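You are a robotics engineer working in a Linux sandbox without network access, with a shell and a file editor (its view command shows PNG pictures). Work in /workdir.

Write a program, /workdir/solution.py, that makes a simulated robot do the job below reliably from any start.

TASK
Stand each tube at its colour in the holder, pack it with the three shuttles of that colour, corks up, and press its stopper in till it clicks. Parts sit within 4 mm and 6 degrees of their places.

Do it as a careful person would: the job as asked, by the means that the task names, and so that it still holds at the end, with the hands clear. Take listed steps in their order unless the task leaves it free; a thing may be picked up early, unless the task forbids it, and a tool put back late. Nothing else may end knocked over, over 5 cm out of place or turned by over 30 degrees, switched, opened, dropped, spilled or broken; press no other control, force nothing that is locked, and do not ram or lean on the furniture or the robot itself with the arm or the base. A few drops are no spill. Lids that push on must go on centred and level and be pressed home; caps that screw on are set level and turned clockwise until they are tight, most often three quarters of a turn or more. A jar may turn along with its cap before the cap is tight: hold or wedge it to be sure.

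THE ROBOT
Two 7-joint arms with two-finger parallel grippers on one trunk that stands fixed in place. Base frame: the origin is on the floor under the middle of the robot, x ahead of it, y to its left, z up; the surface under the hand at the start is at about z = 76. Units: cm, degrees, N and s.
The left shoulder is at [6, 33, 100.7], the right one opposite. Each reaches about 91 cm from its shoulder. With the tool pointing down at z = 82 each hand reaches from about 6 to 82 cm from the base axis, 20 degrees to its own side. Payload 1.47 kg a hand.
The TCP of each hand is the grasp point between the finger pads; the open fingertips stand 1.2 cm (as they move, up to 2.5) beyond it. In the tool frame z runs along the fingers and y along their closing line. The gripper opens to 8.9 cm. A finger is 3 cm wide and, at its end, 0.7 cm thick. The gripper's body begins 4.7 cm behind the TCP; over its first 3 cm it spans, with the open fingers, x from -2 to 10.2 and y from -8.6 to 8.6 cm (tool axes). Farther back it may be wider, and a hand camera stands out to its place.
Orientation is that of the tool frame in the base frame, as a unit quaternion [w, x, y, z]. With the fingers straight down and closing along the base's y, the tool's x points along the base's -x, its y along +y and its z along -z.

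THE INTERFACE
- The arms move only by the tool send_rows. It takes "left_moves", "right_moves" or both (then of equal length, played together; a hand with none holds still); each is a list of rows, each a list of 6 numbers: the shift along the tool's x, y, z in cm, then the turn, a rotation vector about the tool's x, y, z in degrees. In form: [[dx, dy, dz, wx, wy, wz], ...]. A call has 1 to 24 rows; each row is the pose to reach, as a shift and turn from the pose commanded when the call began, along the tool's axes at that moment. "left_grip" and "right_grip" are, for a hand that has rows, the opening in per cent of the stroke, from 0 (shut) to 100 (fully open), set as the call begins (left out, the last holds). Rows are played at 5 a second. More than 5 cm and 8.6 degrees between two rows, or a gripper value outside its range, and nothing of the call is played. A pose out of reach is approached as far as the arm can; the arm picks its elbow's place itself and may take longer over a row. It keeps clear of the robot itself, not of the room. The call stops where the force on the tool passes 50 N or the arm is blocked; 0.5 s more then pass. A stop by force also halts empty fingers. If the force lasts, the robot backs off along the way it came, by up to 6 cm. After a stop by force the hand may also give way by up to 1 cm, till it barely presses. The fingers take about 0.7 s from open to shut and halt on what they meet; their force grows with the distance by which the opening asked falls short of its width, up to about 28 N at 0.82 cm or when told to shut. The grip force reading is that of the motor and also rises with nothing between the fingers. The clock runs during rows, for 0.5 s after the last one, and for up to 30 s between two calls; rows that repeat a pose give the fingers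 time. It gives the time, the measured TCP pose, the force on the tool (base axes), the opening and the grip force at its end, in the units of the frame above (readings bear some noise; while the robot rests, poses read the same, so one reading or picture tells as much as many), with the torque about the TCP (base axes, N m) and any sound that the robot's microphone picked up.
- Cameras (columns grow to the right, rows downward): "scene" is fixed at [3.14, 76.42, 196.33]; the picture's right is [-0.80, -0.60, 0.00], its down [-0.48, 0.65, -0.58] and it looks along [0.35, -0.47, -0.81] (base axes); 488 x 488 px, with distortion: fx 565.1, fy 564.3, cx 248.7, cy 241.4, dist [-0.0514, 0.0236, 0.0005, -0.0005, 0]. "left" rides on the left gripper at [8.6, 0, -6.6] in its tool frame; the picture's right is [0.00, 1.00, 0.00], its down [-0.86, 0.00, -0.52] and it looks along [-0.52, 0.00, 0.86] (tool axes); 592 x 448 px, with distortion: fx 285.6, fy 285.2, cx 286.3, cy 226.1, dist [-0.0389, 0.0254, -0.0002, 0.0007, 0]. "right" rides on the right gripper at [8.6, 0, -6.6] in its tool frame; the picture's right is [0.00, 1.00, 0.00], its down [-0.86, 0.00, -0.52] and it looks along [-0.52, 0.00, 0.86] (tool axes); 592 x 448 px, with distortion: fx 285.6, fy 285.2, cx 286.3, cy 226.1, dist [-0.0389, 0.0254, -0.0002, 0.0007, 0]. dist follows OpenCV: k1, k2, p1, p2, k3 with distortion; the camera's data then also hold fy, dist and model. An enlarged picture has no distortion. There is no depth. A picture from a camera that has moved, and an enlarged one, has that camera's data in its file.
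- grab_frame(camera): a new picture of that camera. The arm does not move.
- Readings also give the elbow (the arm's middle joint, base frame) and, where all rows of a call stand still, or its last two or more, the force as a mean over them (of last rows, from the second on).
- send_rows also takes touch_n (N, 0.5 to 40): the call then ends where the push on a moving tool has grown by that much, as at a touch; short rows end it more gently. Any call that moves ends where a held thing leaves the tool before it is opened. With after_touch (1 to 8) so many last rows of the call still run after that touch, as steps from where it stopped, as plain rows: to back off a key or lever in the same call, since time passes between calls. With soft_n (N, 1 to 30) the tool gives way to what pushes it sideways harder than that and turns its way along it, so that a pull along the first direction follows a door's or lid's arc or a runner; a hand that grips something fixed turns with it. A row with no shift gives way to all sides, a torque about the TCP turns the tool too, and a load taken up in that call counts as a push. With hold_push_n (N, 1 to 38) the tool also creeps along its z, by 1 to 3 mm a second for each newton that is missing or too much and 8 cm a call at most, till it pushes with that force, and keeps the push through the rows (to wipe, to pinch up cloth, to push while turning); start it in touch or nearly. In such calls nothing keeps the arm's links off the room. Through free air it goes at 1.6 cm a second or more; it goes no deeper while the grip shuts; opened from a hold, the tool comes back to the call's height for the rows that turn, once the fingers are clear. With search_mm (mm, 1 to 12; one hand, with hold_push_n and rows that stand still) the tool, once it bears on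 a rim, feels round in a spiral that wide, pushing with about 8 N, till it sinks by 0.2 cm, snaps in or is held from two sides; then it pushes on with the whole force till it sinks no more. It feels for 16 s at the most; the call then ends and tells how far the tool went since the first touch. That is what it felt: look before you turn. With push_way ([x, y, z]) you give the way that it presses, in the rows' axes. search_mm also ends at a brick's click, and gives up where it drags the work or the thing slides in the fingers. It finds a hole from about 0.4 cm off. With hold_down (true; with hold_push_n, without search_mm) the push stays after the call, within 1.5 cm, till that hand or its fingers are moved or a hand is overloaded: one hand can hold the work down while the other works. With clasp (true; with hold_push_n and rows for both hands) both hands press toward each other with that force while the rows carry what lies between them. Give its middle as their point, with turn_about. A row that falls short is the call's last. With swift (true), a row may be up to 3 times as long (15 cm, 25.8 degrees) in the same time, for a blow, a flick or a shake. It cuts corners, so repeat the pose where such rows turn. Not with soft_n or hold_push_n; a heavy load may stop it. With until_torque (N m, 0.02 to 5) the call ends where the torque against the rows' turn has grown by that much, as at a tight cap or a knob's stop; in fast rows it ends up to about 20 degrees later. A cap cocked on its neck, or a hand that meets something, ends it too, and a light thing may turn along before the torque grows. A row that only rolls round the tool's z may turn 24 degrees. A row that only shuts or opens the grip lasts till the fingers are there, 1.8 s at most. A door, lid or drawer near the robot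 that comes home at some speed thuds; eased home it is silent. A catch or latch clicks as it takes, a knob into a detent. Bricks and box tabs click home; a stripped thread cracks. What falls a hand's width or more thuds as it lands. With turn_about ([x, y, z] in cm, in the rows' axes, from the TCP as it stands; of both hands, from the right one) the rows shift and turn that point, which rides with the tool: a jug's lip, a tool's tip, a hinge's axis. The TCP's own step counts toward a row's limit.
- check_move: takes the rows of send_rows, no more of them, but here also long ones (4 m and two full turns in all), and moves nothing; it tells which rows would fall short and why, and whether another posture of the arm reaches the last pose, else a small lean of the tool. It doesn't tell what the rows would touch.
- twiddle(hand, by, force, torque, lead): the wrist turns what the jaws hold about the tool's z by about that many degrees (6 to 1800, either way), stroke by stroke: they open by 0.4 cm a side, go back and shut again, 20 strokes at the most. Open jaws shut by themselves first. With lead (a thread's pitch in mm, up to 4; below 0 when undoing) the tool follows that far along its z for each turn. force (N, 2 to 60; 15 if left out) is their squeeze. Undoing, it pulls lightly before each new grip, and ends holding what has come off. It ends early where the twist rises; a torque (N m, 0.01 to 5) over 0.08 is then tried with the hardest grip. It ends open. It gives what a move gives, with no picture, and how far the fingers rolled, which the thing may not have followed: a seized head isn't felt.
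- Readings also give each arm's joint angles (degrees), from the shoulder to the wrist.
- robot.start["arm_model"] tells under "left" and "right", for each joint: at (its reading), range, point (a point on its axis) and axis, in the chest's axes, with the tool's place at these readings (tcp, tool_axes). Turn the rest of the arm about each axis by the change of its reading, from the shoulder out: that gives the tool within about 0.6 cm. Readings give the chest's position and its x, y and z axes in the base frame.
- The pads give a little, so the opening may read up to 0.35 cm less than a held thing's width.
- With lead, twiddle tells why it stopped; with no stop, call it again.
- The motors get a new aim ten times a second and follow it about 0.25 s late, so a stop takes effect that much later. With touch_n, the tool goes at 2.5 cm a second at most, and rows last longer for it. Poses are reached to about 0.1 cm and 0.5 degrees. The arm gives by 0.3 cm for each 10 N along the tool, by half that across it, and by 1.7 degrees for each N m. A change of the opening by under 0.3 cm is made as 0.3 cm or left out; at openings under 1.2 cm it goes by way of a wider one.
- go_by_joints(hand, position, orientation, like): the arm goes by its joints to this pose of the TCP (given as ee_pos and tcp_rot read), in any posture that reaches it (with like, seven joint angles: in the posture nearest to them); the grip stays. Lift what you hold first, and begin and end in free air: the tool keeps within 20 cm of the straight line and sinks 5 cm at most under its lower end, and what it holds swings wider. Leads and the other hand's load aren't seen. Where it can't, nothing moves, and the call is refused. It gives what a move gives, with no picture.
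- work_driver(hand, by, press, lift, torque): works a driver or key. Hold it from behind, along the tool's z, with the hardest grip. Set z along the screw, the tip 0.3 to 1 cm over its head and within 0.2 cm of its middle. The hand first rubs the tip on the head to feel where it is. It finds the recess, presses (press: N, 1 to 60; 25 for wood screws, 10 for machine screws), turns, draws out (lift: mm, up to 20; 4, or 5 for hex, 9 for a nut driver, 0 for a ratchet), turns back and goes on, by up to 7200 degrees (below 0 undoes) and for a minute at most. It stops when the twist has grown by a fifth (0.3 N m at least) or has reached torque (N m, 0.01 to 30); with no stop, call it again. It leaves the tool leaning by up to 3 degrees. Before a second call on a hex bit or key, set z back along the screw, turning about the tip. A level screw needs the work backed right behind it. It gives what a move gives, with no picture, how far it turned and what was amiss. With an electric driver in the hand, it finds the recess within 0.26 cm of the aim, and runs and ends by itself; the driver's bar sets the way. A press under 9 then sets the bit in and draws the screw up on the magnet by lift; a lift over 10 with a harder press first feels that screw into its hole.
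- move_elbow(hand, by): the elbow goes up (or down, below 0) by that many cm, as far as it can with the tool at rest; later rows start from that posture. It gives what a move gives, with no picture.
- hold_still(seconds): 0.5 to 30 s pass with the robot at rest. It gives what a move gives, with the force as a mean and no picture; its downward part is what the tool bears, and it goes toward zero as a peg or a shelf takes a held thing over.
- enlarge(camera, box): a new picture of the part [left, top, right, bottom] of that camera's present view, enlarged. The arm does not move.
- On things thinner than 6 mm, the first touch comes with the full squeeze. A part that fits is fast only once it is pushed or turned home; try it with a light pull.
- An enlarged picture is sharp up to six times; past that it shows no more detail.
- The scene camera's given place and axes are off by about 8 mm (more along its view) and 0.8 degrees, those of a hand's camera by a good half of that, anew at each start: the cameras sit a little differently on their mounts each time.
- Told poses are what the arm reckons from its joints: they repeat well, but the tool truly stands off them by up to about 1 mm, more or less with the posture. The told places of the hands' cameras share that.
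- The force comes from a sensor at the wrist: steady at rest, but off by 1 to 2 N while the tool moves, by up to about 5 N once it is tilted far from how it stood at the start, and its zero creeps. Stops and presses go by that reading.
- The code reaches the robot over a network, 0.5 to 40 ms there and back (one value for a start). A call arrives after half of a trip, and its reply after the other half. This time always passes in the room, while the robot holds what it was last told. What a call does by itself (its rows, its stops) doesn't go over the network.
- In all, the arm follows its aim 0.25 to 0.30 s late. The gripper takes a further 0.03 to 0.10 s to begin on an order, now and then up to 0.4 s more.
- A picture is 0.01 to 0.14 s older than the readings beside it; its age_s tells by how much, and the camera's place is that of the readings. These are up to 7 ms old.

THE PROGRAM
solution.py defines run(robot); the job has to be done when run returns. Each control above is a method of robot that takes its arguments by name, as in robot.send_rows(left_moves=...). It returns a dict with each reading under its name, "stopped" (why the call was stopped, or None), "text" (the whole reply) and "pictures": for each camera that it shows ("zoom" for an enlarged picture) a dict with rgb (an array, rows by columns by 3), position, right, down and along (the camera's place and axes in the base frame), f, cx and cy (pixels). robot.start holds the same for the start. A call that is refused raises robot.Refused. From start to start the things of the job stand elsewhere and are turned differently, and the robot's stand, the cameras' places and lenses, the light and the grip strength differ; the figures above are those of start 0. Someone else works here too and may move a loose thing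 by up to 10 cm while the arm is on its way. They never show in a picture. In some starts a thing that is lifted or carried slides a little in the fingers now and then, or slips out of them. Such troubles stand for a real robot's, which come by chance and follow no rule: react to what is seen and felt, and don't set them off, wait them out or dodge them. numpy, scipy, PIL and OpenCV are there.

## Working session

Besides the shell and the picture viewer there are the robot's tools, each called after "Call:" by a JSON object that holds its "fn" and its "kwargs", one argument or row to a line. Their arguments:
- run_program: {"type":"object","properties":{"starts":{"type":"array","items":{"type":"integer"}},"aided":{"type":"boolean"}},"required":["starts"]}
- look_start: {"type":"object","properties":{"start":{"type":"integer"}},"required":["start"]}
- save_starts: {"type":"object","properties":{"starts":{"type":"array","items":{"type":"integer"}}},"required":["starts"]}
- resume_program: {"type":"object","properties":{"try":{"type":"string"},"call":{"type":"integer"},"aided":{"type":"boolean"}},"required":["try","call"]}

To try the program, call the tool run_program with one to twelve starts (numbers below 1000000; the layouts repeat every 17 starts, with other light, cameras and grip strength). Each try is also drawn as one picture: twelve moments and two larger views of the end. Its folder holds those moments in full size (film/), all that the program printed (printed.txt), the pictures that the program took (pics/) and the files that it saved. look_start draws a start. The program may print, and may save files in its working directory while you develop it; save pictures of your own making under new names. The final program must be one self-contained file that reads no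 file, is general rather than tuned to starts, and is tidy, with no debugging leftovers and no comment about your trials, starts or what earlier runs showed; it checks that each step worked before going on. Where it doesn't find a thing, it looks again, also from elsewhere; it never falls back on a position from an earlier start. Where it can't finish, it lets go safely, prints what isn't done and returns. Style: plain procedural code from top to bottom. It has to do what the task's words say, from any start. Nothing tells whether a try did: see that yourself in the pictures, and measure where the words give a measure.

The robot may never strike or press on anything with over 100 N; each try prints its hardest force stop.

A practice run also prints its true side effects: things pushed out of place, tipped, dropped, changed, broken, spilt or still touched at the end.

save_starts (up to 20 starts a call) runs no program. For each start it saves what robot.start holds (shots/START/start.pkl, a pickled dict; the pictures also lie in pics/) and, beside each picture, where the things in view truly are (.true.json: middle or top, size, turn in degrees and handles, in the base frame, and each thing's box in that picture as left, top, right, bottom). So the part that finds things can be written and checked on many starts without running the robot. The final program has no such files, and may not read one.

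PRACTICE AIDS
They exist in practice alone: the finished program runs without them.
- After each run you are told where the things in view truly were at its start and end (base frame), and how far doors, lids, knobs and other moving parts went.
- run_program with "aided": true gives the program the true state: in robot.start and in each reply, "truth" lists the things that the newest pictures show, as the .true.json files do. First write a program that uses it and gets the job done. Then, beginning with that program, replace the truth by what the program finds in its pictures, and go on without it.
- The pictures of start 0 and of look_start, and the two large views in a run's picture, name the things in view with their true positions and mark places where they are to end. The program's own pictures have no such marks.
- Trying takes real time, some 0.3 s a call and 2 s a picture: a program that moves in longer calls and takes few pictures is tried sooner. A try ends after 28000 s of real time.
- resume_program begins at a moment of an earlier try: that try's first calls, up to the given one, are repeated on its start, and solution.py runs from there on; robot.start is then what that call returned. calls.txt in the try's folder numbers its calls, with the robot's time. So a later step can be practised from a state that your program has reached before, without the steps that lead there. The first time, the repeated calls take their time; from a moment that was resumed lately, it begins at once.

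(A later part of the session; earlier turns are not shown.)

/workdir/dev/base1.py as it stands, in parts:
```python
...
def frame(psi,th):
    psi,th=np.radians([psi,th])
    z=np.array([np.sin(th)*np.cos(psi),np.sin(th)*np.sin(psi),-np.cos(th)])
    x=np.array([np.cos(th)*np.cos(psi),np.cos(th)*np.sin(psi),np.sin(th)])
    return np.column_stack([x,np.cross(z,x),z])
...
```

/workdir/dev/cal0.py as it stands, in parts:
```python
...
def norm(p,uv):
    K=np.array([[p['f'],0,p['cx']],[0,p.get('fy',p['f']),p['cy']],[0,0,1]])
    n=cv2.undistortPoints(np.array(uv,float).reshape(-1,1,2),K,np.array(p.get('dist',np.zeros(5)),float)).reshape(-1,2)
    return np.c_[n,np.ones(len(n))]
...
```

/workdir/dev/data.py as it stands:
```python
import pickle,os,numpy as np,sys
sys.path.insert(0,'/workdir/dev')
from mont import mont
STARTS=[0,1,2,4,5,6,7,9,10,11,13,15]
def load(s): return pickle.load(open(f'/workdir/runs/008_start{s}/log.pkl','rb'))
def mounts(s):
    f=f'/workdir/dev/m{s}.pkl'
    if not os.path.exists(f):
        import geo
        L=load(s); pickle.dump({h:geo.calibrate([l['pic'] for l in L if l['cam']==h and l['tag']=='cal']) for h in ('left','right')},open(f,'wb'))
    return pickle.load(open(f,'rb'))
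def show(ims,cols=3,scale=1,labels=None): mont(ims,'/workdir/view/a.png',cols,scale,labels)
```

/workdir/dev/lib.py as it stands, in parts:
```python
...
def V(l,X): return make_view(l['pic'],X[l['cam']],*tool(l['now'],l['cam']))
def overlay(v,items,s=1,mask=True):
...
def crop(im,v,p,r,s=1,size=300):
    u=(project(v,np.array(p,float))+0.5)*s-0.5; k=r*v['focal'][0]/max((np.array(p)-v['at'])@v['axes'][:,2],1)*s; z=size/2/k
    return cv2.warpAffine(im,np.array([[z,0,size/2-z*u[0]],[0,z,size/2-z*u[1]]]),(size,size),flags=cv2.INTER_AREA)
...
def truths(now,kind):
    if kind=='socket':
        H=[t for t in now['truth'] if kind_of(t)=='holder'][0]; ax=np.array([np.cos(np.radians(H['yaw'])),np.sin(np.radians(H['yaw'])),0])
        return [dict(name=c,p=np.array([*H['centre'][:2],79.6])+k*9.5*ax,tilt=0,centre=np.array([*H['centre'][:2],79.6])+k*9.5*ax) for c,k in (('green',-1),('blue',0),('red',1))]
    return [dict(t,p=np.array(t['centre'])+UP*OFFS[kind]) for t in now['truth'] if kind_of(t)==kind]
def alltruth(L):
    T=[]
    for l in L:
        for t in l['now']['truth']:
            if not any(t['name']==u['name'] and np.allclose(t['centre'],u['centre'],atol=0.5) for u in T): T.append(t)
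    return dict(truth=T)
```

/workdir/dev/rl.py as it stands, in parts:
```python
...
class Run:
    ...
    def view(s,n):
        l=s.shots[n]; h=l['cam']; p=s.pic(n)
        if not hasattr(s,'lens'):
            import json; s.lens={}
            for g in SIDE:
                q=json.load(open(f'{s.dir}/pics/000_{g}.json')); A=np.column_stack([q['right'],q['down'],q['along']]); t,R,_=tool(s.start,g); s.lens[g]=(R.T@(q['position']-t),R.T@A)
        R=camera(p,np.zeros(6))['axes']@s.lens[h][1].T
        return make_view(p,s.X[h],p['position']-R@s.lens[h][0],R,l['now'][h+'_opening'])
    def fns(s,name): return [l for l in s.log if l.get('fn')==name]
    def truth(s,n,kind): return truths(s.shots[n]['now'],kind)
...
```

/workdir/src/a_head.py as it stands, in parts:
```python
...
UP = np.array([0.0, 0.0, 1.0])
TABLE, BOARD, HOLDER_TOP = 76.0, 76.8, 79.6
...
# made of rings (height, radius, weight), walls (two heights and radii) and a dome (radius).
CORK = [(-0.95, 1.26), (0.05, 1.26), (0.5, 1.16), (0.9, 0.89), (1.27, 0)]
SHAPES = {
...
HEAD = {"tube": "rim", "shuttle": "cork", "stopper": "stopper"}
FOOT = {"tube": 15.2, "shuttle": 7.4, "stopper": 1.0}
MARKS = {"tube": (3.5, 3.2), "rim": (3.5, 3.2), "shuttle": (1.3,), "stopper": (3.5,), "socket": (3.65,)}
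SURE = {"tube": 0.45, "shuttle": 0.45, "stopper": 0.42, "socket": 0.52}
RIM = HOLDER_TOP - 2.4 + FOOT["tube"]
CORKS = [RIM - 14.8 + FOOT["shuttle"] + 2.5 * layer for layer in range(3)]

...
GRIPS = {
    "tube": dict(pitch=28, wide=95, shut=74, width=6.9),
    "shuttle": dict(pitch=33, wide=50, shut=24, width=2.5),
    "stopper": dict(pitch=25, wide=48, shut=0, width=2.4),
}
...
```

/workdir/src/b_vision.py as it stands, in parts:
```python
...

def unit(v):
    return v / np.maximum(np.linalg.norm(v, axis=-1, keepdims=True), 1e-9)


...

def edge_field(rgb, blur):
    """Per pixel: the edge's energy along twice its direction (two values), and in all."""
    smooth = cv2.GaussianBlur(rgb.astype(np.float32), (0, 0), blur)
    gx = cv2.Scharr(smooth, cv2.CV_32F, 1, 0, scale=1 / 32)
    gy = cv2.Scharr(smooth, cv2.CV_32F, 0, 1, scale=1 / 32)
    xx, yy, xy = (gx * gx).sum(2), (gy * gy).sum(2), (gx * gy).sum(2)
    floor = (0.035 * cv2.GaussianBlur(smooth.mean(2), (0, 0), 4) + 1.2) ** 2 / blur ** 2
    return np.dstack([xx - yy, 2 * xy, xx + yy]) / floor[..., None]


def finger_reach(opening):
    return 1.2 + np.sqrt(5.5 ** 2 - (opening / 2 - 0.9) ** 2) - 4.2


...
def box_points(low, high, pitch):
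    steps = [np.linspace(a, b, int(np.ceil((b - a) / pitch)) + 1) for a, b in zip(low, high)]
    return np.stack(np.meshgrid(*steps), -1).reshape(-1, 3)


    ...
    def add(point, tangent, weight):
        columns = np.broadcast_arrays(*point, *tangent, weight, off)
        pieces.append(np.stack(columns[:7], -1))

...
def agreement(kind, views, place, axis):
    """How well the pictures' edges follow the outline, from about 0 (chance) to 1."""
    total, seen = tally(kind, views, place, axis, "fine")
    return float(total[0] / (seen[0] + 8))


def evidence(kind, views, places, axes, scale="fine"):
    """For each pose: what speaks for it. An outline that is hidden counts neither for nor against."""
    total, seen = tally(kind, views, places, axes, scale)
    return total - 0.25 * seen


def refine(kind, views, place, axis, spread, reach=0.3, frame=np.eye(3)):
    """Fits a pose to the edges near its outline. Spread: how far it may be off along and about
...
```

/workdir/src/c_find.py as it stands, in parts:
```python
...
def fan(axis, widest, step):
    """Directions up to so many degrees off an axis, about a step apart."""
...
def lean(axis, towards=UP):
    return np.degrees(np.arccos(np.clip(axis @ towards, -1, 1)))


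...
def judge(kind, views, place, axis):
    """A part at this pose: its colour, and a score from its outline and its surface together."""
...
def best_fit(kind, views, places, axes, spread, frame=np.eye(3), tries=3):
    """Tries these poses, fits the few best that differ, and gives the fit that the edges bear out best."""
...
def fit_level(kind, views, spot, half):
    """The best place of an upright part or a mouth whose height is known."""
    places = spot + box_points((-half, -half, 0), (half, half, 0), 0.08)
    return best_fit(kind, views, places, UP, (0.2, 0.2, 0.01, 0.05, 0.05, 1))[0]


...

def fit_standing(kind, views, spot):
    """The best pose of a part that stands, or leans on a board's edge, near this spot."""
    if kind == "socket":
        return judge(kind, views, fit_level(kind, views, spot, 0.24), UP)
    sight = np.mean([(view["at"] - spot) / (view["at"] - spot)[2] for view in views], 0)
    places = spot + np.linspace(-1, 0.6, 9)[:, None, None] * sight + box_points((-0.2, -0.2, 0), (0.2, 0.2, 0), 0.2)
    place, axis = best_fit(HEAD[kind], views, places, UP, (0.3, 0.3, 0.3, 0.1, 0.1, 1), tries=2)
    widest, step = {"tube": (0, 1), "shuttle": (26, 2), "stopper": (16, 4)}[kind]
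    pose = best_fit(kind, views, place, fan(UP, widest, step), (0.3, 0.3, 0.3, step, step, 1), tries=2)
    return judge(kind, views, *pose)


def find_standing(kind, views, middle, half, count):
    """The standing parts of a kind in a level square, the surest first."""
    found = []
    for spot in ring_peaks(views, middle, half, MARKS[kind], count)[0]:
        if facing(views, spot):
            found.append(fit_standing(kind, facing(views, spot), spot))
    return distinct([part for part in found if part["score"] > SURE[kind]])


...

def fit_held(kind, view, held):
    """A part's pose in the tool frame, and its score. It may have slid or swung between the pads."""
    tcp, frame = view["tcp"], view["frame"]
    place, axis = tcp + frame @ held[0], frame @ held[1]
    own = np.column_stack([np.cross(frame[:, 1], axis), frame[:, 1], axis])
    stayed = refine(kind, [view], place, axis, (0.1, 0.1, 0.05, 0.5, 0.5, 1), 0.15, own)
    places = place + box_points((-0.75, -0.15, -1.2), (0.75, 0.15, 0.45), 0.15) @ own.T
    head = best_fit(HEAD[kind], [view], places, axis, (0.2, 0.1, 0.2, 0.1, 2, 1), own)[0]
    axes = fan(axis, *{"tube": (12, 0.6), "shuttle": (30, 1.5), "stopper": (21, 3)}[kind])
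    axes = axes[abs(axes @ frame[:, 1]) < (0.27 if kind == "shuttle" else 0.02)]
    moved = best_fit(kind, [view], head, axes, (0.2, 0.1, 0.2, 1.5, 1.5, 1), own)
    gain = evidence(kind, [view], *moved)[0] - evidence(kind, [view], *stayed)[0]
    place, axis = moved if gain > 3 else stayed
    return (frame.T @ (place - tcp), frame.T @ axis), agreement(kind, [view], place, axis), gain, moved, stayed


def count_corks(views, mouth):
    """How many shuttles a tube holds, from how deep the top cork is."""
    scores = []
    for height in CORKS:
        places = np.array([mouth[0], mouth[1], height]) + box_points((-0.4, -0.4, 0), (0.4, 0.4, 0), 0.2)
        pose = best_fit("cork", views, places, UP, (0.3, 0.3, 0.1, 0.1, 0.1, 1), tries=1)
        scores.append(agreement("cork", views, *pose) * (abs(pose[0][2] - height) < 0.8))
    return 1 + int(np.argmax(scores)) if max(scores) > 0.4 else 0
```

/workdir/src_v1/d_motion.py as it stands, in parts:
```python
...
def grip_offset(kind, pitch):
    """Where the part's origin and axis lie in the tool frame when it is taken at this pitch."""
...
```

View /workdir/view/a.png

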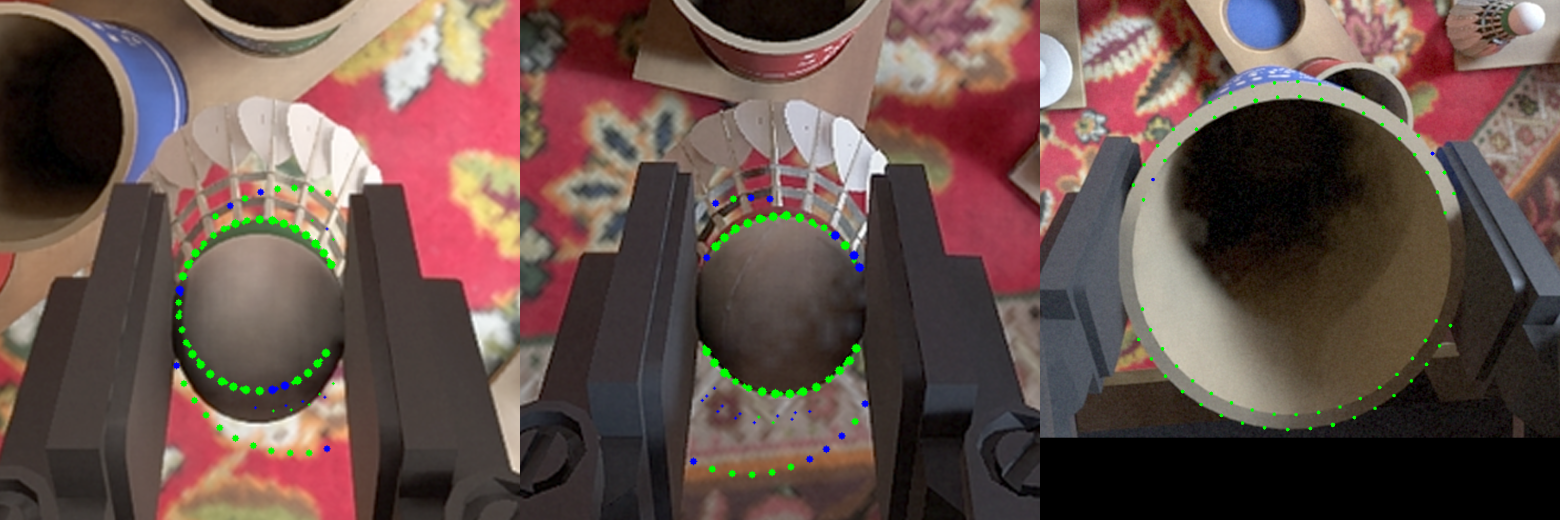

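```bash
cd /workdir; python3 - <<'E'
p='src/a_head.py'; s=open(p).read()
old=s[s.index('CORK = [('):s.index('FOOT = {')]
new='''TUBE = [(-15.2, 3.5), (0, 3.5)]
SHUTTLE = [(-7.25, 3.02), (-1.0, 1.2), (-0.95, 1.26), (0.05, 1.26), (0.5, 1.16), (0.9, 0.89), (1.27, 0)]
STOPPER = [(-0.2, 3.5), (0, 3.5), (0.01, 1.18), (1.35, 1.18)]
SHAPES = {
    "rim": dict(profile=[(0, 3.5)], rings=[(0, 3.5, 1.0), (0, 3.2, 1.0)], walls=[], dome=0),
    "barrel": dict(profile=TUBE, rings=[(-15.2, 3.5, 0.7)], walls=[(-15.0, 3.5, -0.6, 3.5)], dome=0),
    "cork": dict(profile=SHUTTLE, rings=[(0, 1.27, 0.5)], walls=[], dome=1.27),
    "skirt": dict(profile=SHUTTLE, walls=[(-6.6, 2.94, -3.0, 1.89)], dome=0,
                  rings=[(-7.25, 3.02, 1.0), (-3.03, 1.79, 0.4), (-2.65, 1.68, 0.25), (-2.05, 1.51, 0.25)]),
    "knob": dict(profile=STOPPER, rings=[(1.33, 1.17, 0.7), (0.02, 1.18, 0.3)], walls=[(0.2, 1.18, 1.2, 1.18)], dome=0),
    "disc": dict(profile=STOPPER, rings=[(0, 3.5, 1.0)], walls=[], dome=0),
    "socket": dict(profile=[(0, 0)], rings=[(-0.1, 3.62, 1.0)], walls=[], dome=0),
}
PIECES = {"tube": ("rim", "barrel"), "shuttle": ("cork", "skirt"), "stopper": ("knob", "disc")}
for whole, (head, body) in PIECES.items():
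    SHAPES[whole] = {key: SHAPES[head][key] + SHAPES[body][key] for key in ("rings", "walls", "dome")}
    SHAPES[whole]["profile"] = SHAPES[body]["profile"]
'''
open(p,'w').write(s.replace(old,new))
p='src/b_vision.py'; s=open(p).read()
old=s[s.index('def edge_field('):s.index('def finger_reach(')]
new='''def slopes(rgb, blur):
    smooth = cv2.GaussianBlur(rgb.astype(np.float32), (0, 0), blur)
    return cv2.Scharr(smooth, cv2.CV_32F, 1, 0, scale=1 / 32), cv2.Scharr(smooth, cv2.CV_32F, 0, 1, scale=1 / 32)


def edge_field(rgb, blur):
    """Per pixel: the edge's energy along twice its direction (two values), and in all. It is measured
    against the grain and against gradual shading."""
    gx, gy = slopes(rgb, blur)
    xx, yy, xy = (gx * gx).sum(2), (gy * gy).sum(2), (gx * gy).sum(2)
    grain = (0.035 * cv2.GaussianBlur(rgb.astype(np.float32).mean(2), (0, 0), 4) + 1.2) ** 2 / blur ** 2
    shading = RAMP * np.square(slopes(rgb, 6 * blur)).sum((0, 3))
    return np.dstack([xx - yy, 2 * xy, xx + yy]) / (grain + shading)[..., None]


'''
s=s.replace(old,new).replace("def unit(v):","RAMP=2.0\ndef unit(v):")
open(p,'w').write(s)
p='src/c_find.py'; s=open(p).read()
s=s.replace("place, axis = best_fit(HEAD[kind], views, places, UP, (0.3, 0.3, 0.3, 0.1, 0.1, 1), tries=2)","place, axis = best_fit(HEAD[kind], views, places, UP, (0.3, 0.3, 0.3, 0.1, 0.1, 1), tries=2)")
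old=s[s.index('def fit_held('):s.index('def count_corks(')]
new='''def from_hand(view):
    """The view in the tool's frame."""
    return dict(view, at=view["frame"].T @ (view["at"] - view["tcp"]), axes=view["frame"].T @ view["axes"])


def fit_held(kind, views, held):
    """A part's pose in the tool frame, and its score. It may have slid or swung between the pads."""
    views, (place, axis), (head, body) = [from_hand(view) for view in views], held, PIECES[kind]
    own = np.column_stack([np.cross([0, 1, 0], axis), [0, 1, 0], axis])
    stayed = refine(head, views, place, axis, (0.15, 0.15, 0.1, 0.1, 0.1, 1), 0.2, own)[0]
    places = place + box_points((-0.75, -0.15, -0.9), (0.75, 0.15, 0.45), 0.15) @ own.T
    moved = best_fit(head, views, places, axis, (0.2, 0.1, 0.2, 0.1, 0.1, 1), own)[0]
    g1=evidence(head, views, moved, axis)[0] - evidence(head, views, stayed, axis)[0]
    place = moved if g1>3 else stayed
    stayed = refine(body, views, place, axis, (0.01, 0.01, 0.01, 1, 1, 1), 0.15, own)[1]
    axes = fan(axis, *{"tube": (12, 0.6), "shuttle": (30, 1.5), "stopper": (21, 3)}[kind])
    axes = axes[abs(axes[:, 1]) < (0.27 if kind == "shuttle" else 0.02)]
    moved = best_fit(body, views, place, axes, (0.01, 0.01, 0.01, 1.5, 1.5, 1), own, 5)[1]
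    return place,agreement(head,views,place,axis),g1,[(a,agreement(body,views,place,a),evidence(body,views,place,a)[0]) for a in (stayed,moved)]


'''
s=s.replace(old,new)
open(p,'w').write(s)
E
cd dev; cat > t14.py <<'E'
from rl import *
import lib
def pr(a): return f"p{np.degrees(np.arctan2(a[0],-a[2])):.1f} r{np.degrees(a[1]):.1f}"
for name in ('011_start0','011_start3','011_start9'):
    r=Run(name)
    for l in r.fns('fit_held'):
        n=l['n']; kind=l['args'][0]
        if r.shots[n]['stack'][-3]=='pick_up' or kind!=sys.argv[1]: continue
        v=r.view(n); t0=time.time()
        p,sc,g,o=fit_held(kind,[v],grip_offset(kind,33 if (name[-1],n) in (('3',20),('3',21)) else GRIPS[kind]['pitch']))
        T=min(r.truth(n,kind),key=lambda t:np.linalg.norm(np.array(t['centre'])-v['tcp']))
        print(name[-1],n,p,'s%.2f g%.1f'%(sc,g),*['| %s %.2f %.1f'%(pr(a),s,e) for a,s,e in o],'tilt',T['tilt'],'%.1f'%lean(v['frame']@o[1][0]))
E
python3 t14.py shuttle;python3 t14.py tube
```

```text
0 32 [-0.81  0.08  1.77] s0.55 g0.8 | p32.8 r-0.3 0.46 8.7 | p32.7 r-0.3 0.47 8.9 tilt 0 0.0
0 33 [-0.81  0.09  1.76] s0.54 g0.0 | p32.7 r-0.3 0.55 11.7 | p32.7 r-0.4 0.56 11.9 tilt 0 0.0
0 39 [-0.72  0.09  1.87] s0.57 g-0.9 | p33.1 r0.2 0.46 9.0 | p32.9 r0.7 0.48 9.5 tilt 1 0.0
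0 40 [-0.73  0.1   1.87] s0.50 g0.2 | p33.0 r0.3 0.52 10.7 | p33.0 r0.7 0.54 11.7 tilt 1 0.1
0 46 [-0.68  0.09  1.92] s0.47 g0.6 | p33.0 r0.3 0.47 9.3 | p33.0 r0.4 0.46 9.2 tilt 1 0.0
0 47 [-0.68  0.1   1.91] s0.49 g0.1 | p32.9 r0.3 0.59 13.6 | p31.0 r-1.7 0.48 10.1 tilt 0 2.7
0 53 [-0.69  0.02  1.9 ] s0.58 g-0.5 | p33.0 r-0.0 -0.03 -7.6 | p29.1 r-7.9 0.47 11.9 tilt 9 8.8
0 54 [-0.69  0.02  1.9 ] s0.52 g-0.6 | p33.0 r-0.0 -0.04 -7.9 | p29.1 r-7.8 0.52 14.0 tilt 29 29.0
0 55 [-0.69  0.02  1.89] s0.53 g-0.3 | p32.9 r0.0 -0.06 -8.7 | p29.3 r-7.9 0.49 12.7 tilt 29 28.8
0 56 [-0.7   0.02  1.89] s0.55 g-0.3 | p33.1 r0.0 -0.03 -7.6 | p27.4 r-7.5 0.50 13.5 tilt 30 30.5
0 57 [-0.7   0.02  1.88] s0.52 g0.0 | p33.1 r0.0 -0.03 -7.4 | p27.4 r-7.5 0.47 12.3 tilt 30 30.8
0 58 [-0.7   0.02  1.89] s0.56 g-0.1 | p33.1 r-0.0 -0.04 -7.9 | p27.3 r-7.4 0.48 12.6 tilt 30 30.7
0 59 [-0.7   0.03  1.9 ] s0.49 g0.3 | p33.1 r0.0 -0.00 -6.5 | p27.4 r-7.4 0.54 15.6 tilt 16 16.5
0 60 [-0.7   0.03  1.89] s0.50 g-0.7 | p32.9 r0.1 -0.04 -7.7 | p27.3 r-7.4 0.50 13.6 tilt 17 16.8
0 61 [-0.7   0.02  1.89] s0.53 g0.1 | p33.0 r0.0 -0.08 -9.2 | p26.3 r-7.1 0.53 14.9 tilt 17 17.6
0 62 [-0.71  0.03  1.89] s0.51 g1.0 | p33.0 r-0.1 -0.03 -7.3 | p26.3 r-7.1 0.50 13.4 tilt 32 31.9
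0 63 [-0.7   0.03  1.88] s0.52 g-0.0 | p33.0 r0.1 -0.04 -7.9 | p26.4 r-7.1 0.46 11.6 tilt 32 31.8
0 77 [-0.77  0.04  1.85] s0.60 g1.3 | p32.9 r-0.1 -0.08 -9.2 | p19.4 r-6.4 0.53 15.7 tilt 15 15.2
0 78 [-0.76  0.04  1.86] s0.47 g1.4 | p33.0 r0.1 -0.14 -10.7 | p19.4 r-6.3 0.48 13.2 tilt 38 38.4
3 32 [-0.58  0.08  1.99] s0.46 g1.3 | p33.5 r0.1 0.42 7.4 | p33.8 r0.0 0.37 5.7 tilt 1 0.6
3 33 [-0.59  0.08  1.99] s0.47 g1.7 | p33.3 r0.1 0.43 7.6 | p31.1 r-0.9 0.50 10.5 tilt 1 3.6
9 75 [-0.65 -0.04  1.94] s0.61 g0.0 | p32.9 r0.3 0.31 3.6 | p33.3 r-1.0 0.14 -1.2 tilt 1 1.0
9 76 [-0.65 -0.04  1.94] s0.60 g0.3 | p32.9 r0.3 0.31 3.9 | p32.8 r1.0 0.44 7.6 tilt 20 19.6
9 77 [-0.64 -0.04  1.95] s0.61 g0.2 | p32.8 r0.3 0.31 3.6 | p47.6 r-4.7 0.16 -0.5 tilt 0 15.9
9 78 [-0.65 -0.03  1.94] s0.61 g0.3 | p33.0 r0.5 0.38 5.7 | p33.0 r0.6 0.41 6.6 tilt 0 0.7
9 79 [-0.66 -0.03  1.93] s0.62 g0.7 | p32.7 r-0.0 0.16 -0.8 | p31.3 r1.7 0.39 6.1 tilt 1 2.1
9 80 [-0.66 -0.03  1.93] s0.60 g-0.1 | p32.0 r0.3 0.31 3.8 | p30.8 r-0.5 0.50 9.6 tilt 0 2.0
0 14 [ 0.18  0.11 -0.72] s0.72 g0.8 | p27.9 r-0.1 0.47 5.5 | p27.9 r-0.0 0.47 5.5 tilt 0 0.2
0 15 [ 0.17  0.11 -0.72] s0.67 g1.5 | p27.9 r-0.2 0.48 5.6 | p27.2 r-0.7 0.50 6.4 tilt 0 0.9
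0 20 [ 0.22  0.11 -0.6 ] s0.64 g9.1 | p28.4 r-0.2 0.32 3.0 | p28.5 r-0.3 0.34 3.2 tilt 1 0.0
0 21 [ 0.22  0.12 -0.6 ] s0.60 g5.2 | p28.1 r-0.5 0.43 4.9 | p28.7 r-0.5 0.40 4.1 tilt 0 0.3
0 26 [ 0.26  0.13 -0.9 ] s0.68 g31.6 | p28.2 r0.2 0.38 4.1 | p28.2 r0.2 0.38 4.0 tilt 0 0.1
0 27 [ 0.25  0.14 -0.9 ] s0.61 g29.4 | p28.1 r-0.2 0.38 4.2 | p28.2 r-0.5 0.36 3.8 tilt 0 1.1
3 14 [ 0.32 -0.11 -0.66] s0.70 g0.3 | p28.1 r0.2 0.39 4.5 | p28.1 r0.1 0.40 4.6 tilt 1 0.0
3 15 [ 0.32 -0.1  -0.66] s0.60 g1.4 | p27.9 r-0.1 0.46 5.8 | p27.5 r0.9 0.48 6.1 tilt 1 0.8
3 20 [ 0.34 -0.11 -0.49] s0.62 g12.5 | p33.0 r0.0 0.00 0.0 | p30.8 r-0.1 0.10 0.3 tilt 1 2.1
3 21 [ 0.34 -0.11 -0.49] s0.69 g6.5 | p33.0 r0.0 0.00 0.0 | p28.5 r0.8 0.14 0.3 tilt 1 4.6
3 26 [ 0.52 -0.12 -0.5 ] s0.69 g32.2 | p28.4 r0.2 0.39 4.2 | p28.4 r0.3 0.36 3.5 tilt 1 0.4
3 27 [ 0.53 -0.12 -0.5 ] s0.63 g27.7 | p28.5 r0.1 0.35 3.5 | p28.6 r0.0 0.35 3.5 tilt 0 0.0
9 14 [ 0.38 -0.09 -0.59] s0.64 g1.7 | p27.8 r0.0 0.26 2.1 | p27.8 r0.4 0.28 2.3 tilt 0 0.6
9 15 [ 0.38 -0.08 -0.58] s0.61 g1.9 | p27.9 r-0.0 0.32 2.9 | p27.6 r1.1 0.37 3.7 tilt 0 0.7
9 30 [ 0.19 -0.08 -0.56] s0.60 g13.0 | p27.9 r0.2 0.30 2.7 | p28.1 r0.7 0.32 2.9 tilt 1 0.8
9 31 [ 0.2  -0.09 -0.58] s0.57 g7.2 | p28.3 r0.2 0.36 3.6 | p28.3 r0.3 0.37 3.8 tilt 1 0.0
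9 36 [ 0.16 -0.11 -0.49] s0.66 g22.4 | p28.0 r-0.1 0.36 3.5 | p27.9 r-0.8 0.33 3.1 tilt 0 0.4
9 37 [ 0.15 -0.1  -0.49] s0.61 g19.4 | p28.0 r-0.2 0.35 3.4 | p28.0 r-0.3 0.36 3.5 tilt 3 3.3
9 38 [ 0.21 -0.12 -0.52] s0.60 g13.7 | p28.0 r-0.0 -0.01 -1.8 | p28.9 r-0.9 0.17 1.2 tilt 2 2.6
9 39 [ 0.2  -0.11 -0.52] s0.55 g11.4 | p28.0 r0.0 0.01 -1.4 | p30.9 r-0.9 0.00 0.0 tilt 2 0.9
9 40 [ 0.29 -0.16 -0.59] s0.53 g8.8 | p28.0 r-0.0 -0.03 -1.6 | p28.8 r-0.2 0.12 0.7 tilt 2 2.7
9 41 [ 0.36 -0.04 -0.64] s0.44 g2.0 | p28.0 r0.0 -0.00 -1.3 | p30.9 r0.9 0.00 0.0 tilt 2 1.2
9 42 [ 0.3  -0.14 -0.52] s0.51 g5.8 | p28.0 r0.0 0.01 -1.1 | p28.6 r-0.2 0.12 0.7 tilt 1 2.8
9 43 [-0.16 -0.07 -0.37] s0.45 g6.3 | p28.6 r-0.2 0.31 3.0 | p28.6 r-0.4 0.30 2.9 tilt 1 2.9
9 57 [ 0.17 -0.11 -0.5 ] s0.66 g22.0 | p28.2 r-0.0 0.37 3.6 | p28.4 r1.0 0.28 2.4 tilt 1 1.4
9 58 [ 0.16 -0.1  -0.5 ] s0.60 g18.7 | p27.9 r0.2 0.35 3.4 | p28.4 r-0.1 0.34 3.2 tilt 0 0.0
```

```bash
cd /workdir; python3 - <<'E'
p='src/a_head.py'; s=open(p).read()
old=s[s.index('    "knob": dict('):s.index('FOOT = {')]
new='''    "stopper": dict(profile=STOPPER, rings=[(0, 3.5, 1.0), (1.33, 1.17, 0.7), (0.02, 1.18, 0.3)],
                    walls=[(0.2, 1.18, 1.2, 1.18)], dome=0),
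    "socket": dict(profile=[(0, 0)], rings=[(-0.1, 3.62, 1.0)], walls=[], dome=0),
}
PIECES = {"tube": ("rim", "barrel"), "shuttle": ("cork", "skirt"), "stopper": ("stopper", "stopper")}
for whole in ("tube", "shuttle"):
    top, rest = (SHAPES[piece] for piece in PIECES[whole])
    SHAPES[whole] = dict(rest, rings=top["rings"] + rest["rings"], dome=top["dome"])
'''
s=s.replace(old,new).replace('"tube": dict(pitch=28','"tube": dict(pitch=20')
open(p,'w').write(s)
p='src/c_find.py'; s=open(p).read()
old=s[s.index('def fit_standing('):s.index('def find_standing(')]
new='''def fit_standing(kind, views, spot):
    """The best pose of a part that stands, or leans on a board's edge, near this spot."""
    if kind == "socket":
        return judge(kind, views, fit_level(kind, views, spot, 0.24), UP)
    head, body = PIECES[kind]
    sight = np.mean([(view["at"] - spot) / (view["at"] - spot)[2] for view in views], 0)
    places = spot + np.linspace(-1, 0.6, 9)[:, None, None] * sight + box_points((-0.2, -0.2, 0), (0.2, 0.2, 0), 0.2)
    place, axis = best_fit(head, views, places, UP, (0.3, 0.3, 0.3, 0.1, 0.1, 1), tries=2)
    if kind != "tube":
        step = 1.5 if kind == "shuttle" else 4
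        tilted = best_fit(body, views, place, fan(UP, 24, step), (0.1, 0.1, 0.1, step, step, 1))
        if evidence(body, views, *tilted)[0] > evidence(body, views, place, axis)[0] + 2:
            place, axis = tilted
    return judge(kind, views, *refine(kind, views, place, axis, (0.1, 0.1, 0.1, 1, 1, 1), 0.1))


'''
s=s.replace(old,new)
old=s[s.index('def fit_held('):s.index('def count_corks(')]
new='''def fit_held(kind, views, held):
    """A part's pose in the tool frame, and its score. It may have slid or swung between the pads."""
    views, (place, axis), (head, body) = [from_hand(view) for view in views], held, PIECES[kind]
    own = np.column_stack([np.cross([0, 1, 0], axis), [0, 1, 0], axis])

    def likelier(piece, stayed, moved):
        gain = evidence(piece, views, *moved)[0] - evidence(piece, views, *stayed)[0]
        return moved if gain > 3 * len(views) ** 0.5 else stayed

    spread = (0.15, 0.15, 0.1, 0.1, 0.1, 1)
    places = place + box_points((-0.75, -0.15, -0.9), (0.75, 0.15, 0.45), 0.15) @ own.T
    place, axis = likelier(head, refine(head, views, place, axis, spread, 0.2, own),
                           best_fit(head, views, places, axis, spread, own))
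    spread = (0.01, 0.01, 0.01, 1, 1, 1)
    axes = fan(axis, *{"tube": (12, 0.5), "shuttle": (30, 1), "stopper": (21, 3)}[kind])
    axes = axes[abs(axes[:, 1]) < (0.27 if kind == "shuttle" else 0.02)]
    place, axis = likelier(body, refine(body, views, place, axis, spread, 0.15, own),
                           best_fit(body, views, place, axes, spread, own, 6))
    return (place, axis), min(agreement(head, views, place, axis), agreement(kind, views, place, axis))


'''
s=s.replace(old,new)
open(p,'w').write(s)
E
cd dev; cat > t16.py <<'E'
# standing fits: survey + close-ups on the 008 data
from lib import *
import lib
RAMP=float(sys.argv[1]); lib.RAMP=RAMP
res={k:[] for k in ('socket','tube','shuttle','stopper')}; fal={k:[] for k in res}; close={k:[] for k in res}
t0=time.time()
for s in STARTS[int(sys.argv[2])::2]:
    L=load(s); X=mounts(s); T=alltruth(L)
    views=[V(l,X) for l in L[:5]+L[11:16]]
    for kind,h,n in (('socket',79.6,6),('tube',92,6),('shuttle',84.2,24),('stopper',77.8,10)):
        lib.SURE[kind]=0.15
        F=find_standing(kind,views,np.array([62,5,h]),np.array([28,64]),n); used=set()
        for t in truths(T,kind):
            f=min(F,key=lambda f:np.linalg.norm(f['place']-t['p'])); used.add(id(f))
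            c=t.get('centre') if kind!='socket' else t['p']; off={'tube':7.6,'shuttle':3.05,'stopper':-0.1,'socket':0}[kind]
            e=np.linalg.norm(f['place']-off*f['axis']-c)
            res[kind].append((e,f['score'],abs(lean(f['axis'])-t['tilt']),kind=='stopper' or (f['colour'] or '?') in t['name']))
        fal[kind]+=[f['score'] for f in F if id(f) not in used]
    for i,kind in ((5,'tube'),(7,'stopper'),(9,'stopper'),(16,'shuttle'),(18,'shuttle'),(20,'shuttle')):
        vs=[V(L[i],X),V(L[i+1],X)]; t=min(truths(T,kind),key=lambda t:np.linalg.norm(t['p'][:2]-vs[1]['tcp'][:2]))
        f=find_standing(kind,vs,t['p'],1.5,2)[0]; off={'tube':7.6,'shuttle':3.05,'stopper':-0.1}[kind]
        close[kind].append((np.linalg.norm(f['place']-off*f['axis']-t['centre']),f['score'],abs(lean(f['axis'])-t['tilt']),1))
for nm,R in (('survey',res),('close',close)):
  for k,v in R.items():
    if not v: continue
    v=np.array(v,float); print(RAMP,nm,k,'err',np.sort(v[:,0])[-3:],'score',np.sort(v[:,1])[:3],'tilt',np.sort(v[:,2])[-3:].round(1),'col',int((1-v[:,3]).sum()),'false',np.sort(fal[k])[-3:] if R is res else '')
print(time.time()-t0)
E
export OMP_NUM_THREADS=1; for r in 0.7 2.0; do python3 t16.py $r 0 > /tmp/a$r & python3 t16.py $r 1 > /tmp/b$r; wait; cat /tmp/a$r /tmp/b$r | sort -s -k2,3; done
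```

```text
160.93086695671082
159.09213399887085
0.7 close shuttle err [0.16 0.62 0.72] score [0.42 0.43 0.49] tilt [0.4 1.2 3.7] col 0 false 
0.7 close shuttle err [0.18 0.22 0.23] score [0.48 0.54 0.55] tilt [0.4 0.8 3.5] col 0 false 
0.7 close stopper err [0.33 0.35 0.39] score [0.71 0.78 0.81] tilt [2.4 2.4 2.7] col 0 false 
0.7 close stopper err [0.21 0.52 0.78] score [0.73 0.81 0.83] tilt [2.6 4.5 5. ] col 0 false 
0.7 close tube err [0.12 0.14 0.5 ] score [0.51 0.73 0.75] tilt [0.2 0.2 0.2] col 0 false 
0.7 close tube err [0.16 0.18 0.91] score [0.51 0.74 0.78] tilt [0.1 0.2 0.2] col 0 false 
0.7 survey shuttle err [0.28 0.29 0.32] score [0.4  0.44 0.44] tilt [1.1 1.3 1.7] col 0 false [0.28 0.29 0.31]
0.7 survey shuttle err [0.28 0.36 0.37] score [0.39 0.45 0.45] tilt [1.8 2.6 3.5] col 1 false [0.3  0.32 0.33]
0.7 survey socket err [0.21 0.21 0.22] score [0.87 0.87 0.88] tilt [0. 0. 0.] col 0 false []
0.7 survey socket err [0.24 0.25 0.27] score [0.82 0.82 0.84] tilt [0. 0. 0.] col 0 false [0.24 0.35]
0.7 survey stopper err [0.22 0.23 0.6 ] score [0.5  0.68 0.69] tilt [4.6 4.6 5.2] col 0 false [0.24 0.27 0.3 ]
0.7 survey stopper err [0.28 0.28 0.53] score [0.57 0.6  0.63] tilt [6.6 6.9 8.8] col 0 false [0.3  0.3  0.33]
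0.7 survey tube err [0.4  0.42 0.44] score [0.58 0.6  0.63] tilt [0.2 0.2 0.3] col 0 false [0.24 0.25 0.25]
0.7 survey tube err [0.47 0.5  0.78] score [0.61 0.62 0.64] tilt [0.2 0.2 0.4] col 0 false [0.25 0.26 0.27]
119.58762574195862
118.18826651573181
2.0 close shuttle err [0.16 0.64 0.72] score [0.37 0.37 0.44] tilt [0.4 1.2 3.7] col 0 false 
2.0 close shuttle err [0.19 0.22 0.23] score [0.43 0.5  0.51] tilt [0.4 0.5 3.5] col 0 false 
2.0 close stopper err [0.34 0.41 0.44] score [0.67 0.74 0.77] tilt [2.4 2.4 2.8] col 0 false 
2.0 close stopper err [0.19 0.21 0.52] score [0.76 0.78 0.79] tilt [2.5 2.5 4.5] col 0 false 
2.0 close tube err [0.12 0.13 0.14] score [0.69 0.7  0.72] tilt [0.2 0.2 0.2] col 0 false 
2.0 close tube err [0.1  0.15 0.17] score [0.7  0.71 0.75] tilt [0.2 0.2 0.2] col 0 false 
2.0 survey shuttle err [0.26 0.29 0.32] score [0.38 0.4  0.41] tilt [1.1 1.3 1.7] col 0 false [0.26 0.26 0.26]
2.0 survey shuttle err [0.26 0.34 0.51] score [0.41 0.41 0.42] tilt [1.2 1.2 1.8] col 1 false [0.29 0.3  0.32]
2.0 survey socket err [0.21 0.21 0.22] score [0.81 0.82 0.82] tilt [0. 0. 0.] col 0 false []
2.0 survey socket err [0.23 0.25 0.27] score [0.72 0.74 0.78] tilt [0. 0. 0.] col 0 false []
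2.0 survey stopper err [0.23 0.23 0.6 ] score [0.48 0.65 0.66] tilt [3.3 3.5 4.4] col 0 false [0.21 0.21 0.24]
2.0 survey stopper err [0.26 0.28 0.66] score [0.54 0.57 0.62] tilt [5.  5.6 6. ] col 0 false [0.26 0.27 0.33]
2.0 survey tube err [0.4  0.42 0.43] score [0.53 0.53 0.55] tilt [0.2 0.2 0.3] col 0 false [0.23 0.23 0.24]
2.0 survey tube err [0.47 0.48 0.77] score [0.55 0.56 0.58] tilt [0.3 0.3 0.4] col 0 false [0.22 0.25 0.26]
```

```bash
cd /workdir/dev; cat > t17.py <<'E'
from lib import *
import lib
ims=[];lab=[]
for s in STARTS:
    L=load(s); X=mounts(s); T=alltruth(L)
    for i,kind in ((5,'tube'),(7,'stopper'),(9,'stopper'),(16,'shuttle'),(18,'shuttle'),(20,'shuttle')):
        vs=[V(L[i],X),V(L[i+1],X)]; t=min(truths(T,kind),key=lambda t:np.linalg.norm(t['p'][:2]-vs[1]['tcp'][:2]))
        lib.SURE[kind]=0.1
        f=find_standing(kind,vs,t['p'],1.5,2)[0]; off={'tube':7.6,'shuttle':3.05,'stopper':-0.1}[kind]
        e=f['place']-off*f['axis']-t['centre']
        if np.linalg.norm(e)>0.3:
            g=refine(kind,vs,t['centre']+off*f['axis'],f['axis'],(.1,.1,.1,1,1,1),0.1)
            print(s,i,kind,e,t['tilt'],lean(f['axis']).round(1),f['score'].round(2),evidence(kind,vs,f['place'],f['axis']),evidence(kind,vs,*g),g[0]-off*g[1]-t['centre'])
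            for v in vs: ims.append(crop(overlay(v,[(kind,f['place'],f['axis'])],2),v,t['centre'],5.5,2,260)); lab.append(s)
show(ims[:18],6,1,lab)
E
python3 t17.py
```

```text
Traceback (most recent call last):
  File "/workdir/dev/t17.py", line 13, in <module>
    print(s,i,kind,e,t['tilt'],lean(f['axis']).round(1),f['score'].round(2),evidence(kind,vs,f['place'],f['axis']),evidence(kind,vs,*g),g[0]-off*g[1]-t['centre'])
                                                        ^^^^^^^^^^^^^^^^
AttributeError: 'float' object has no attribute 'round'
```

View /workdir/view/a.png

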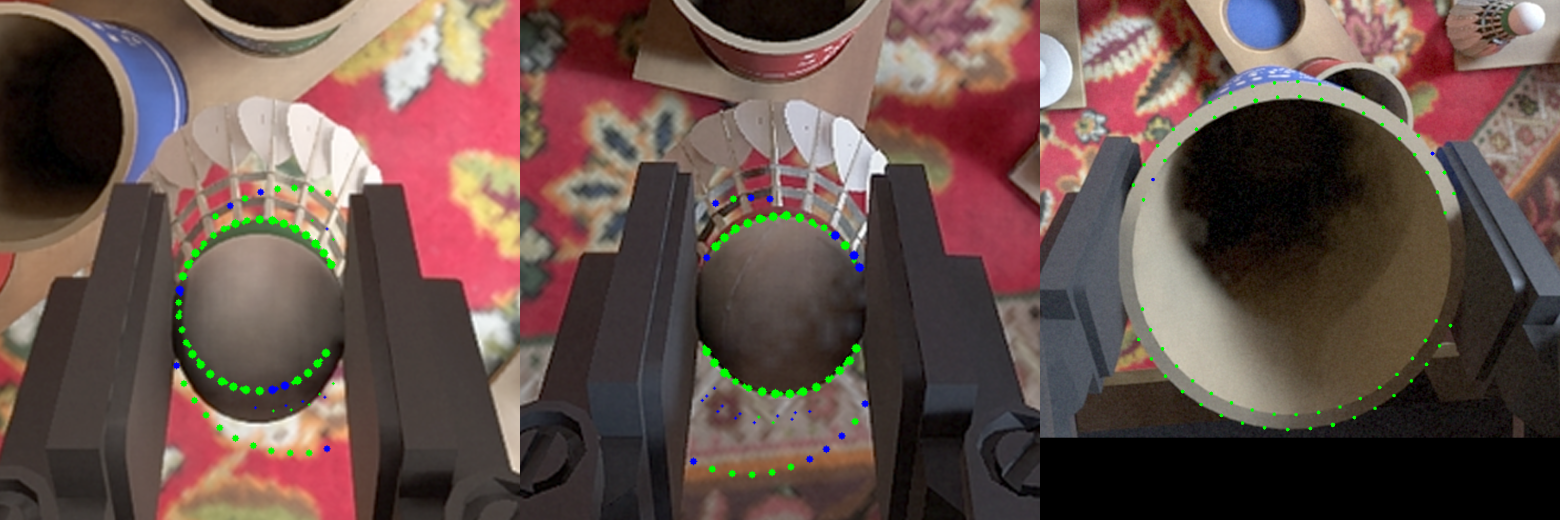

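```bash
cd /workdir/dev; sed -i "s/lean(f\['axis'\]).round(1),f\['score'\].round(2)/'%.1f %.2f'%(lean(f['axis']),f['score'])/" t17.py; python3 t17.py
```

```text
0 7 stopper [ 0.02  0.04 -0.4 ] 12 10.6 0.84 [92.52] [91.86] [ 0.04  0.05 -0.06]
0 16 shuttle [ 0.14 -0.07  0.62] 10 8.8 0.37 [25.88] [40.36] [ 0.09 -0.07  0.02]
2 7 stopper [ 0.03  0.03 -0.34] 14 11.8 0.67 [88.79] [89.] [ 0.06  0.03 -0.04]
4 7 stopper [ 0.12 -0.   -0.51] 15 10.5 0.79 [85.66] [86.38] [ 0.11 -0.02 -0.01]
5 7 stopper [ 0.04 -0.12 -0.32] 15 14.2 0.83 [92.48] [91.41] [ 0.05 -0.1  -0.04]
13 7 stopper [-0.01 -0.06 -0.44] 13 11.3 0.77 [82.41] [82.47] [ 0.01 -0.04 -0.04]
13 16 shuttle [ 0.22 -0.21  0.66] 0 3.7 0.37 [24.58] [0.24] [ 0.07  0.04 -0.  ]
```

```bash
cd /workdir; python3 - <<'E'
p='src/c_find.py'; s=open(p).read()
old=s[s.index('def fit_standing('):s.index('def find_standing(')]
new='''def fit_standing(kind, views, spot):
    """The best pose of a part near this spot. It may stand level, or lean on a board's edge."""
    sight = np.mean([(view["at"] - spot) / (view["at"] - spot)[2] for view in views], 0)
    levels = [height - spot[2] for height in LEVELS[kind] if abs(height - spot[2]) < 2]
    fits = [(fit_level(kind, views, spot + level * sight, 0.32), UP) for level in levels]
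    margins = [0] * len(fits)
    if kind in ("shuttle", "stopper"):
        (head, body), step = PIECES[kind], 1.5 if kind == "shuttle" else 4
        for level in (-0.7, -0.2, 0.3):
            places = spot + level * sight + box_points((-0.3, -0.3, 0), (0.3, 0.3, 0), 0.1)
            place = best_fit(head, views, places, UP, (0.2, 0.2, 0.15, 0.1, 0.1, 1), tries=1)[0]
            pose = best_fit(body, views, place, fan(UP, 24, step), (0.1, 0.1, 0.1, step, step, 1), tries=1)
            fits.append(refine(kind, views, *pose, (0.1, 0.1, 0.1, 1, 1, 1), 0.1))
            margins.append(2 * len(views) ** 0.5)
    best = np.argmax([evidence(kind, views, *pose)[0] - margin for pose, margin in zip(fits, margins)])
    return judge(kind, views, *fits[best])


'''
s=s.replace(old,new)
open(p,'w').write(s)
p='src/a_head.py'; s=open(p).read()
s=s.replace('''CORKS = [''','''LEVELS = {kind: [TABLE + foot, BOARD + foot] for kind, foot in FOOT.items()}
LEVELS.update(socket=[HOLDER_TOP], tube=LEVELS["tube"] + [RIM], stopper=LEVELS["stopper"] + [RIM + 0.2])
CORKS = [''')
open(p,'w').write(s)
E
cd dev; export OMP_NUM_THREADS=1; for r in 2.0; do python3 t16.py $r 0 > /tmp/a$r & python3 t16.py $r 1 > /tmp/b$r; wait; cat /tmp/a$r /tmp/b$r | sort -s -k2,3; done
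```

```text
237.1338210105896
233.27371454238892
2.0 close shuttle err [0.19 0.21 0.28] score [0.41 0.42 0.44] tilt [0.2 0.5 1.3] col 0 false 
2.0 close shuttle err [0.18 0.21 0.22] score [0.5  0.51 0.51] tilt [0.3 0.5 0.5] col 0 false 
2.0 close stopper err [0.23 0.23 0.24] score [0.68 0.74 0.75] tilt [0.8 1.1 1.6] col 0 false 
2.0 close stopper err [0.18 0.18 0.23] score [0.74 0.78 0.78] tilt [0.  0.9 2.7] col 0 false 
2.0 close tube err [0.11 0.12 0.16] score [0.69 0.7  0.72] tilt [0. 0. 0.] col 0 false 
2.0 close tube err [0.11 0.14 0.17] score [0.7  0.71 0.74] tilt [0. 0. 0.] col 0 false 
2.0 survey shuttle err [0.25 0.28 0.29] score [0.38 0.4  0.41] tilt [1.  1.2 1.9] col 0 false [0.25 0.25 0.25]
2.0 survey shuttle err [0.3  0.36 0.42] score [0.37 0.4  0.42] tilt [0.9 1.1 2. ] col 1 false [0.29 0.29 0.31]
2.0 survey socket err [0.21 0.22 0.25] score [0.81 0.82 0.82] tilt [0. 0. 0.] col 0 false []
2.0 survey socket err [0.23 0.27 0.33] score [0.73 0.74 0.78] tilt [0. 0. 0.] col 0 false []
2.0 survey stopper err [0.22 0.24 0.24] score [0.48 0.63 0.63] tilt [3.7 5.5 5.7] col 0 false [0.2  0.22 0.23]
2.0 survey stopper err [0.28 0.33 0.78] score [0.54 0.56 0.58] tilt [3.7 5.  5.2] col 0 false [0.25 0.27 0.29]
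2.0 survey tube err [0.15 0.16 0.17] score [0.64 0.65 0.66] tilt [0. 0. 0.] col 0 false [0.23 0.23 0.24]
2.0 survey tube err [0.15 0.17 0.18] score [0.62 0.63 0.64] tilt [0. 0. 0.] col 0 false [0.22 0.26 0.27]
```

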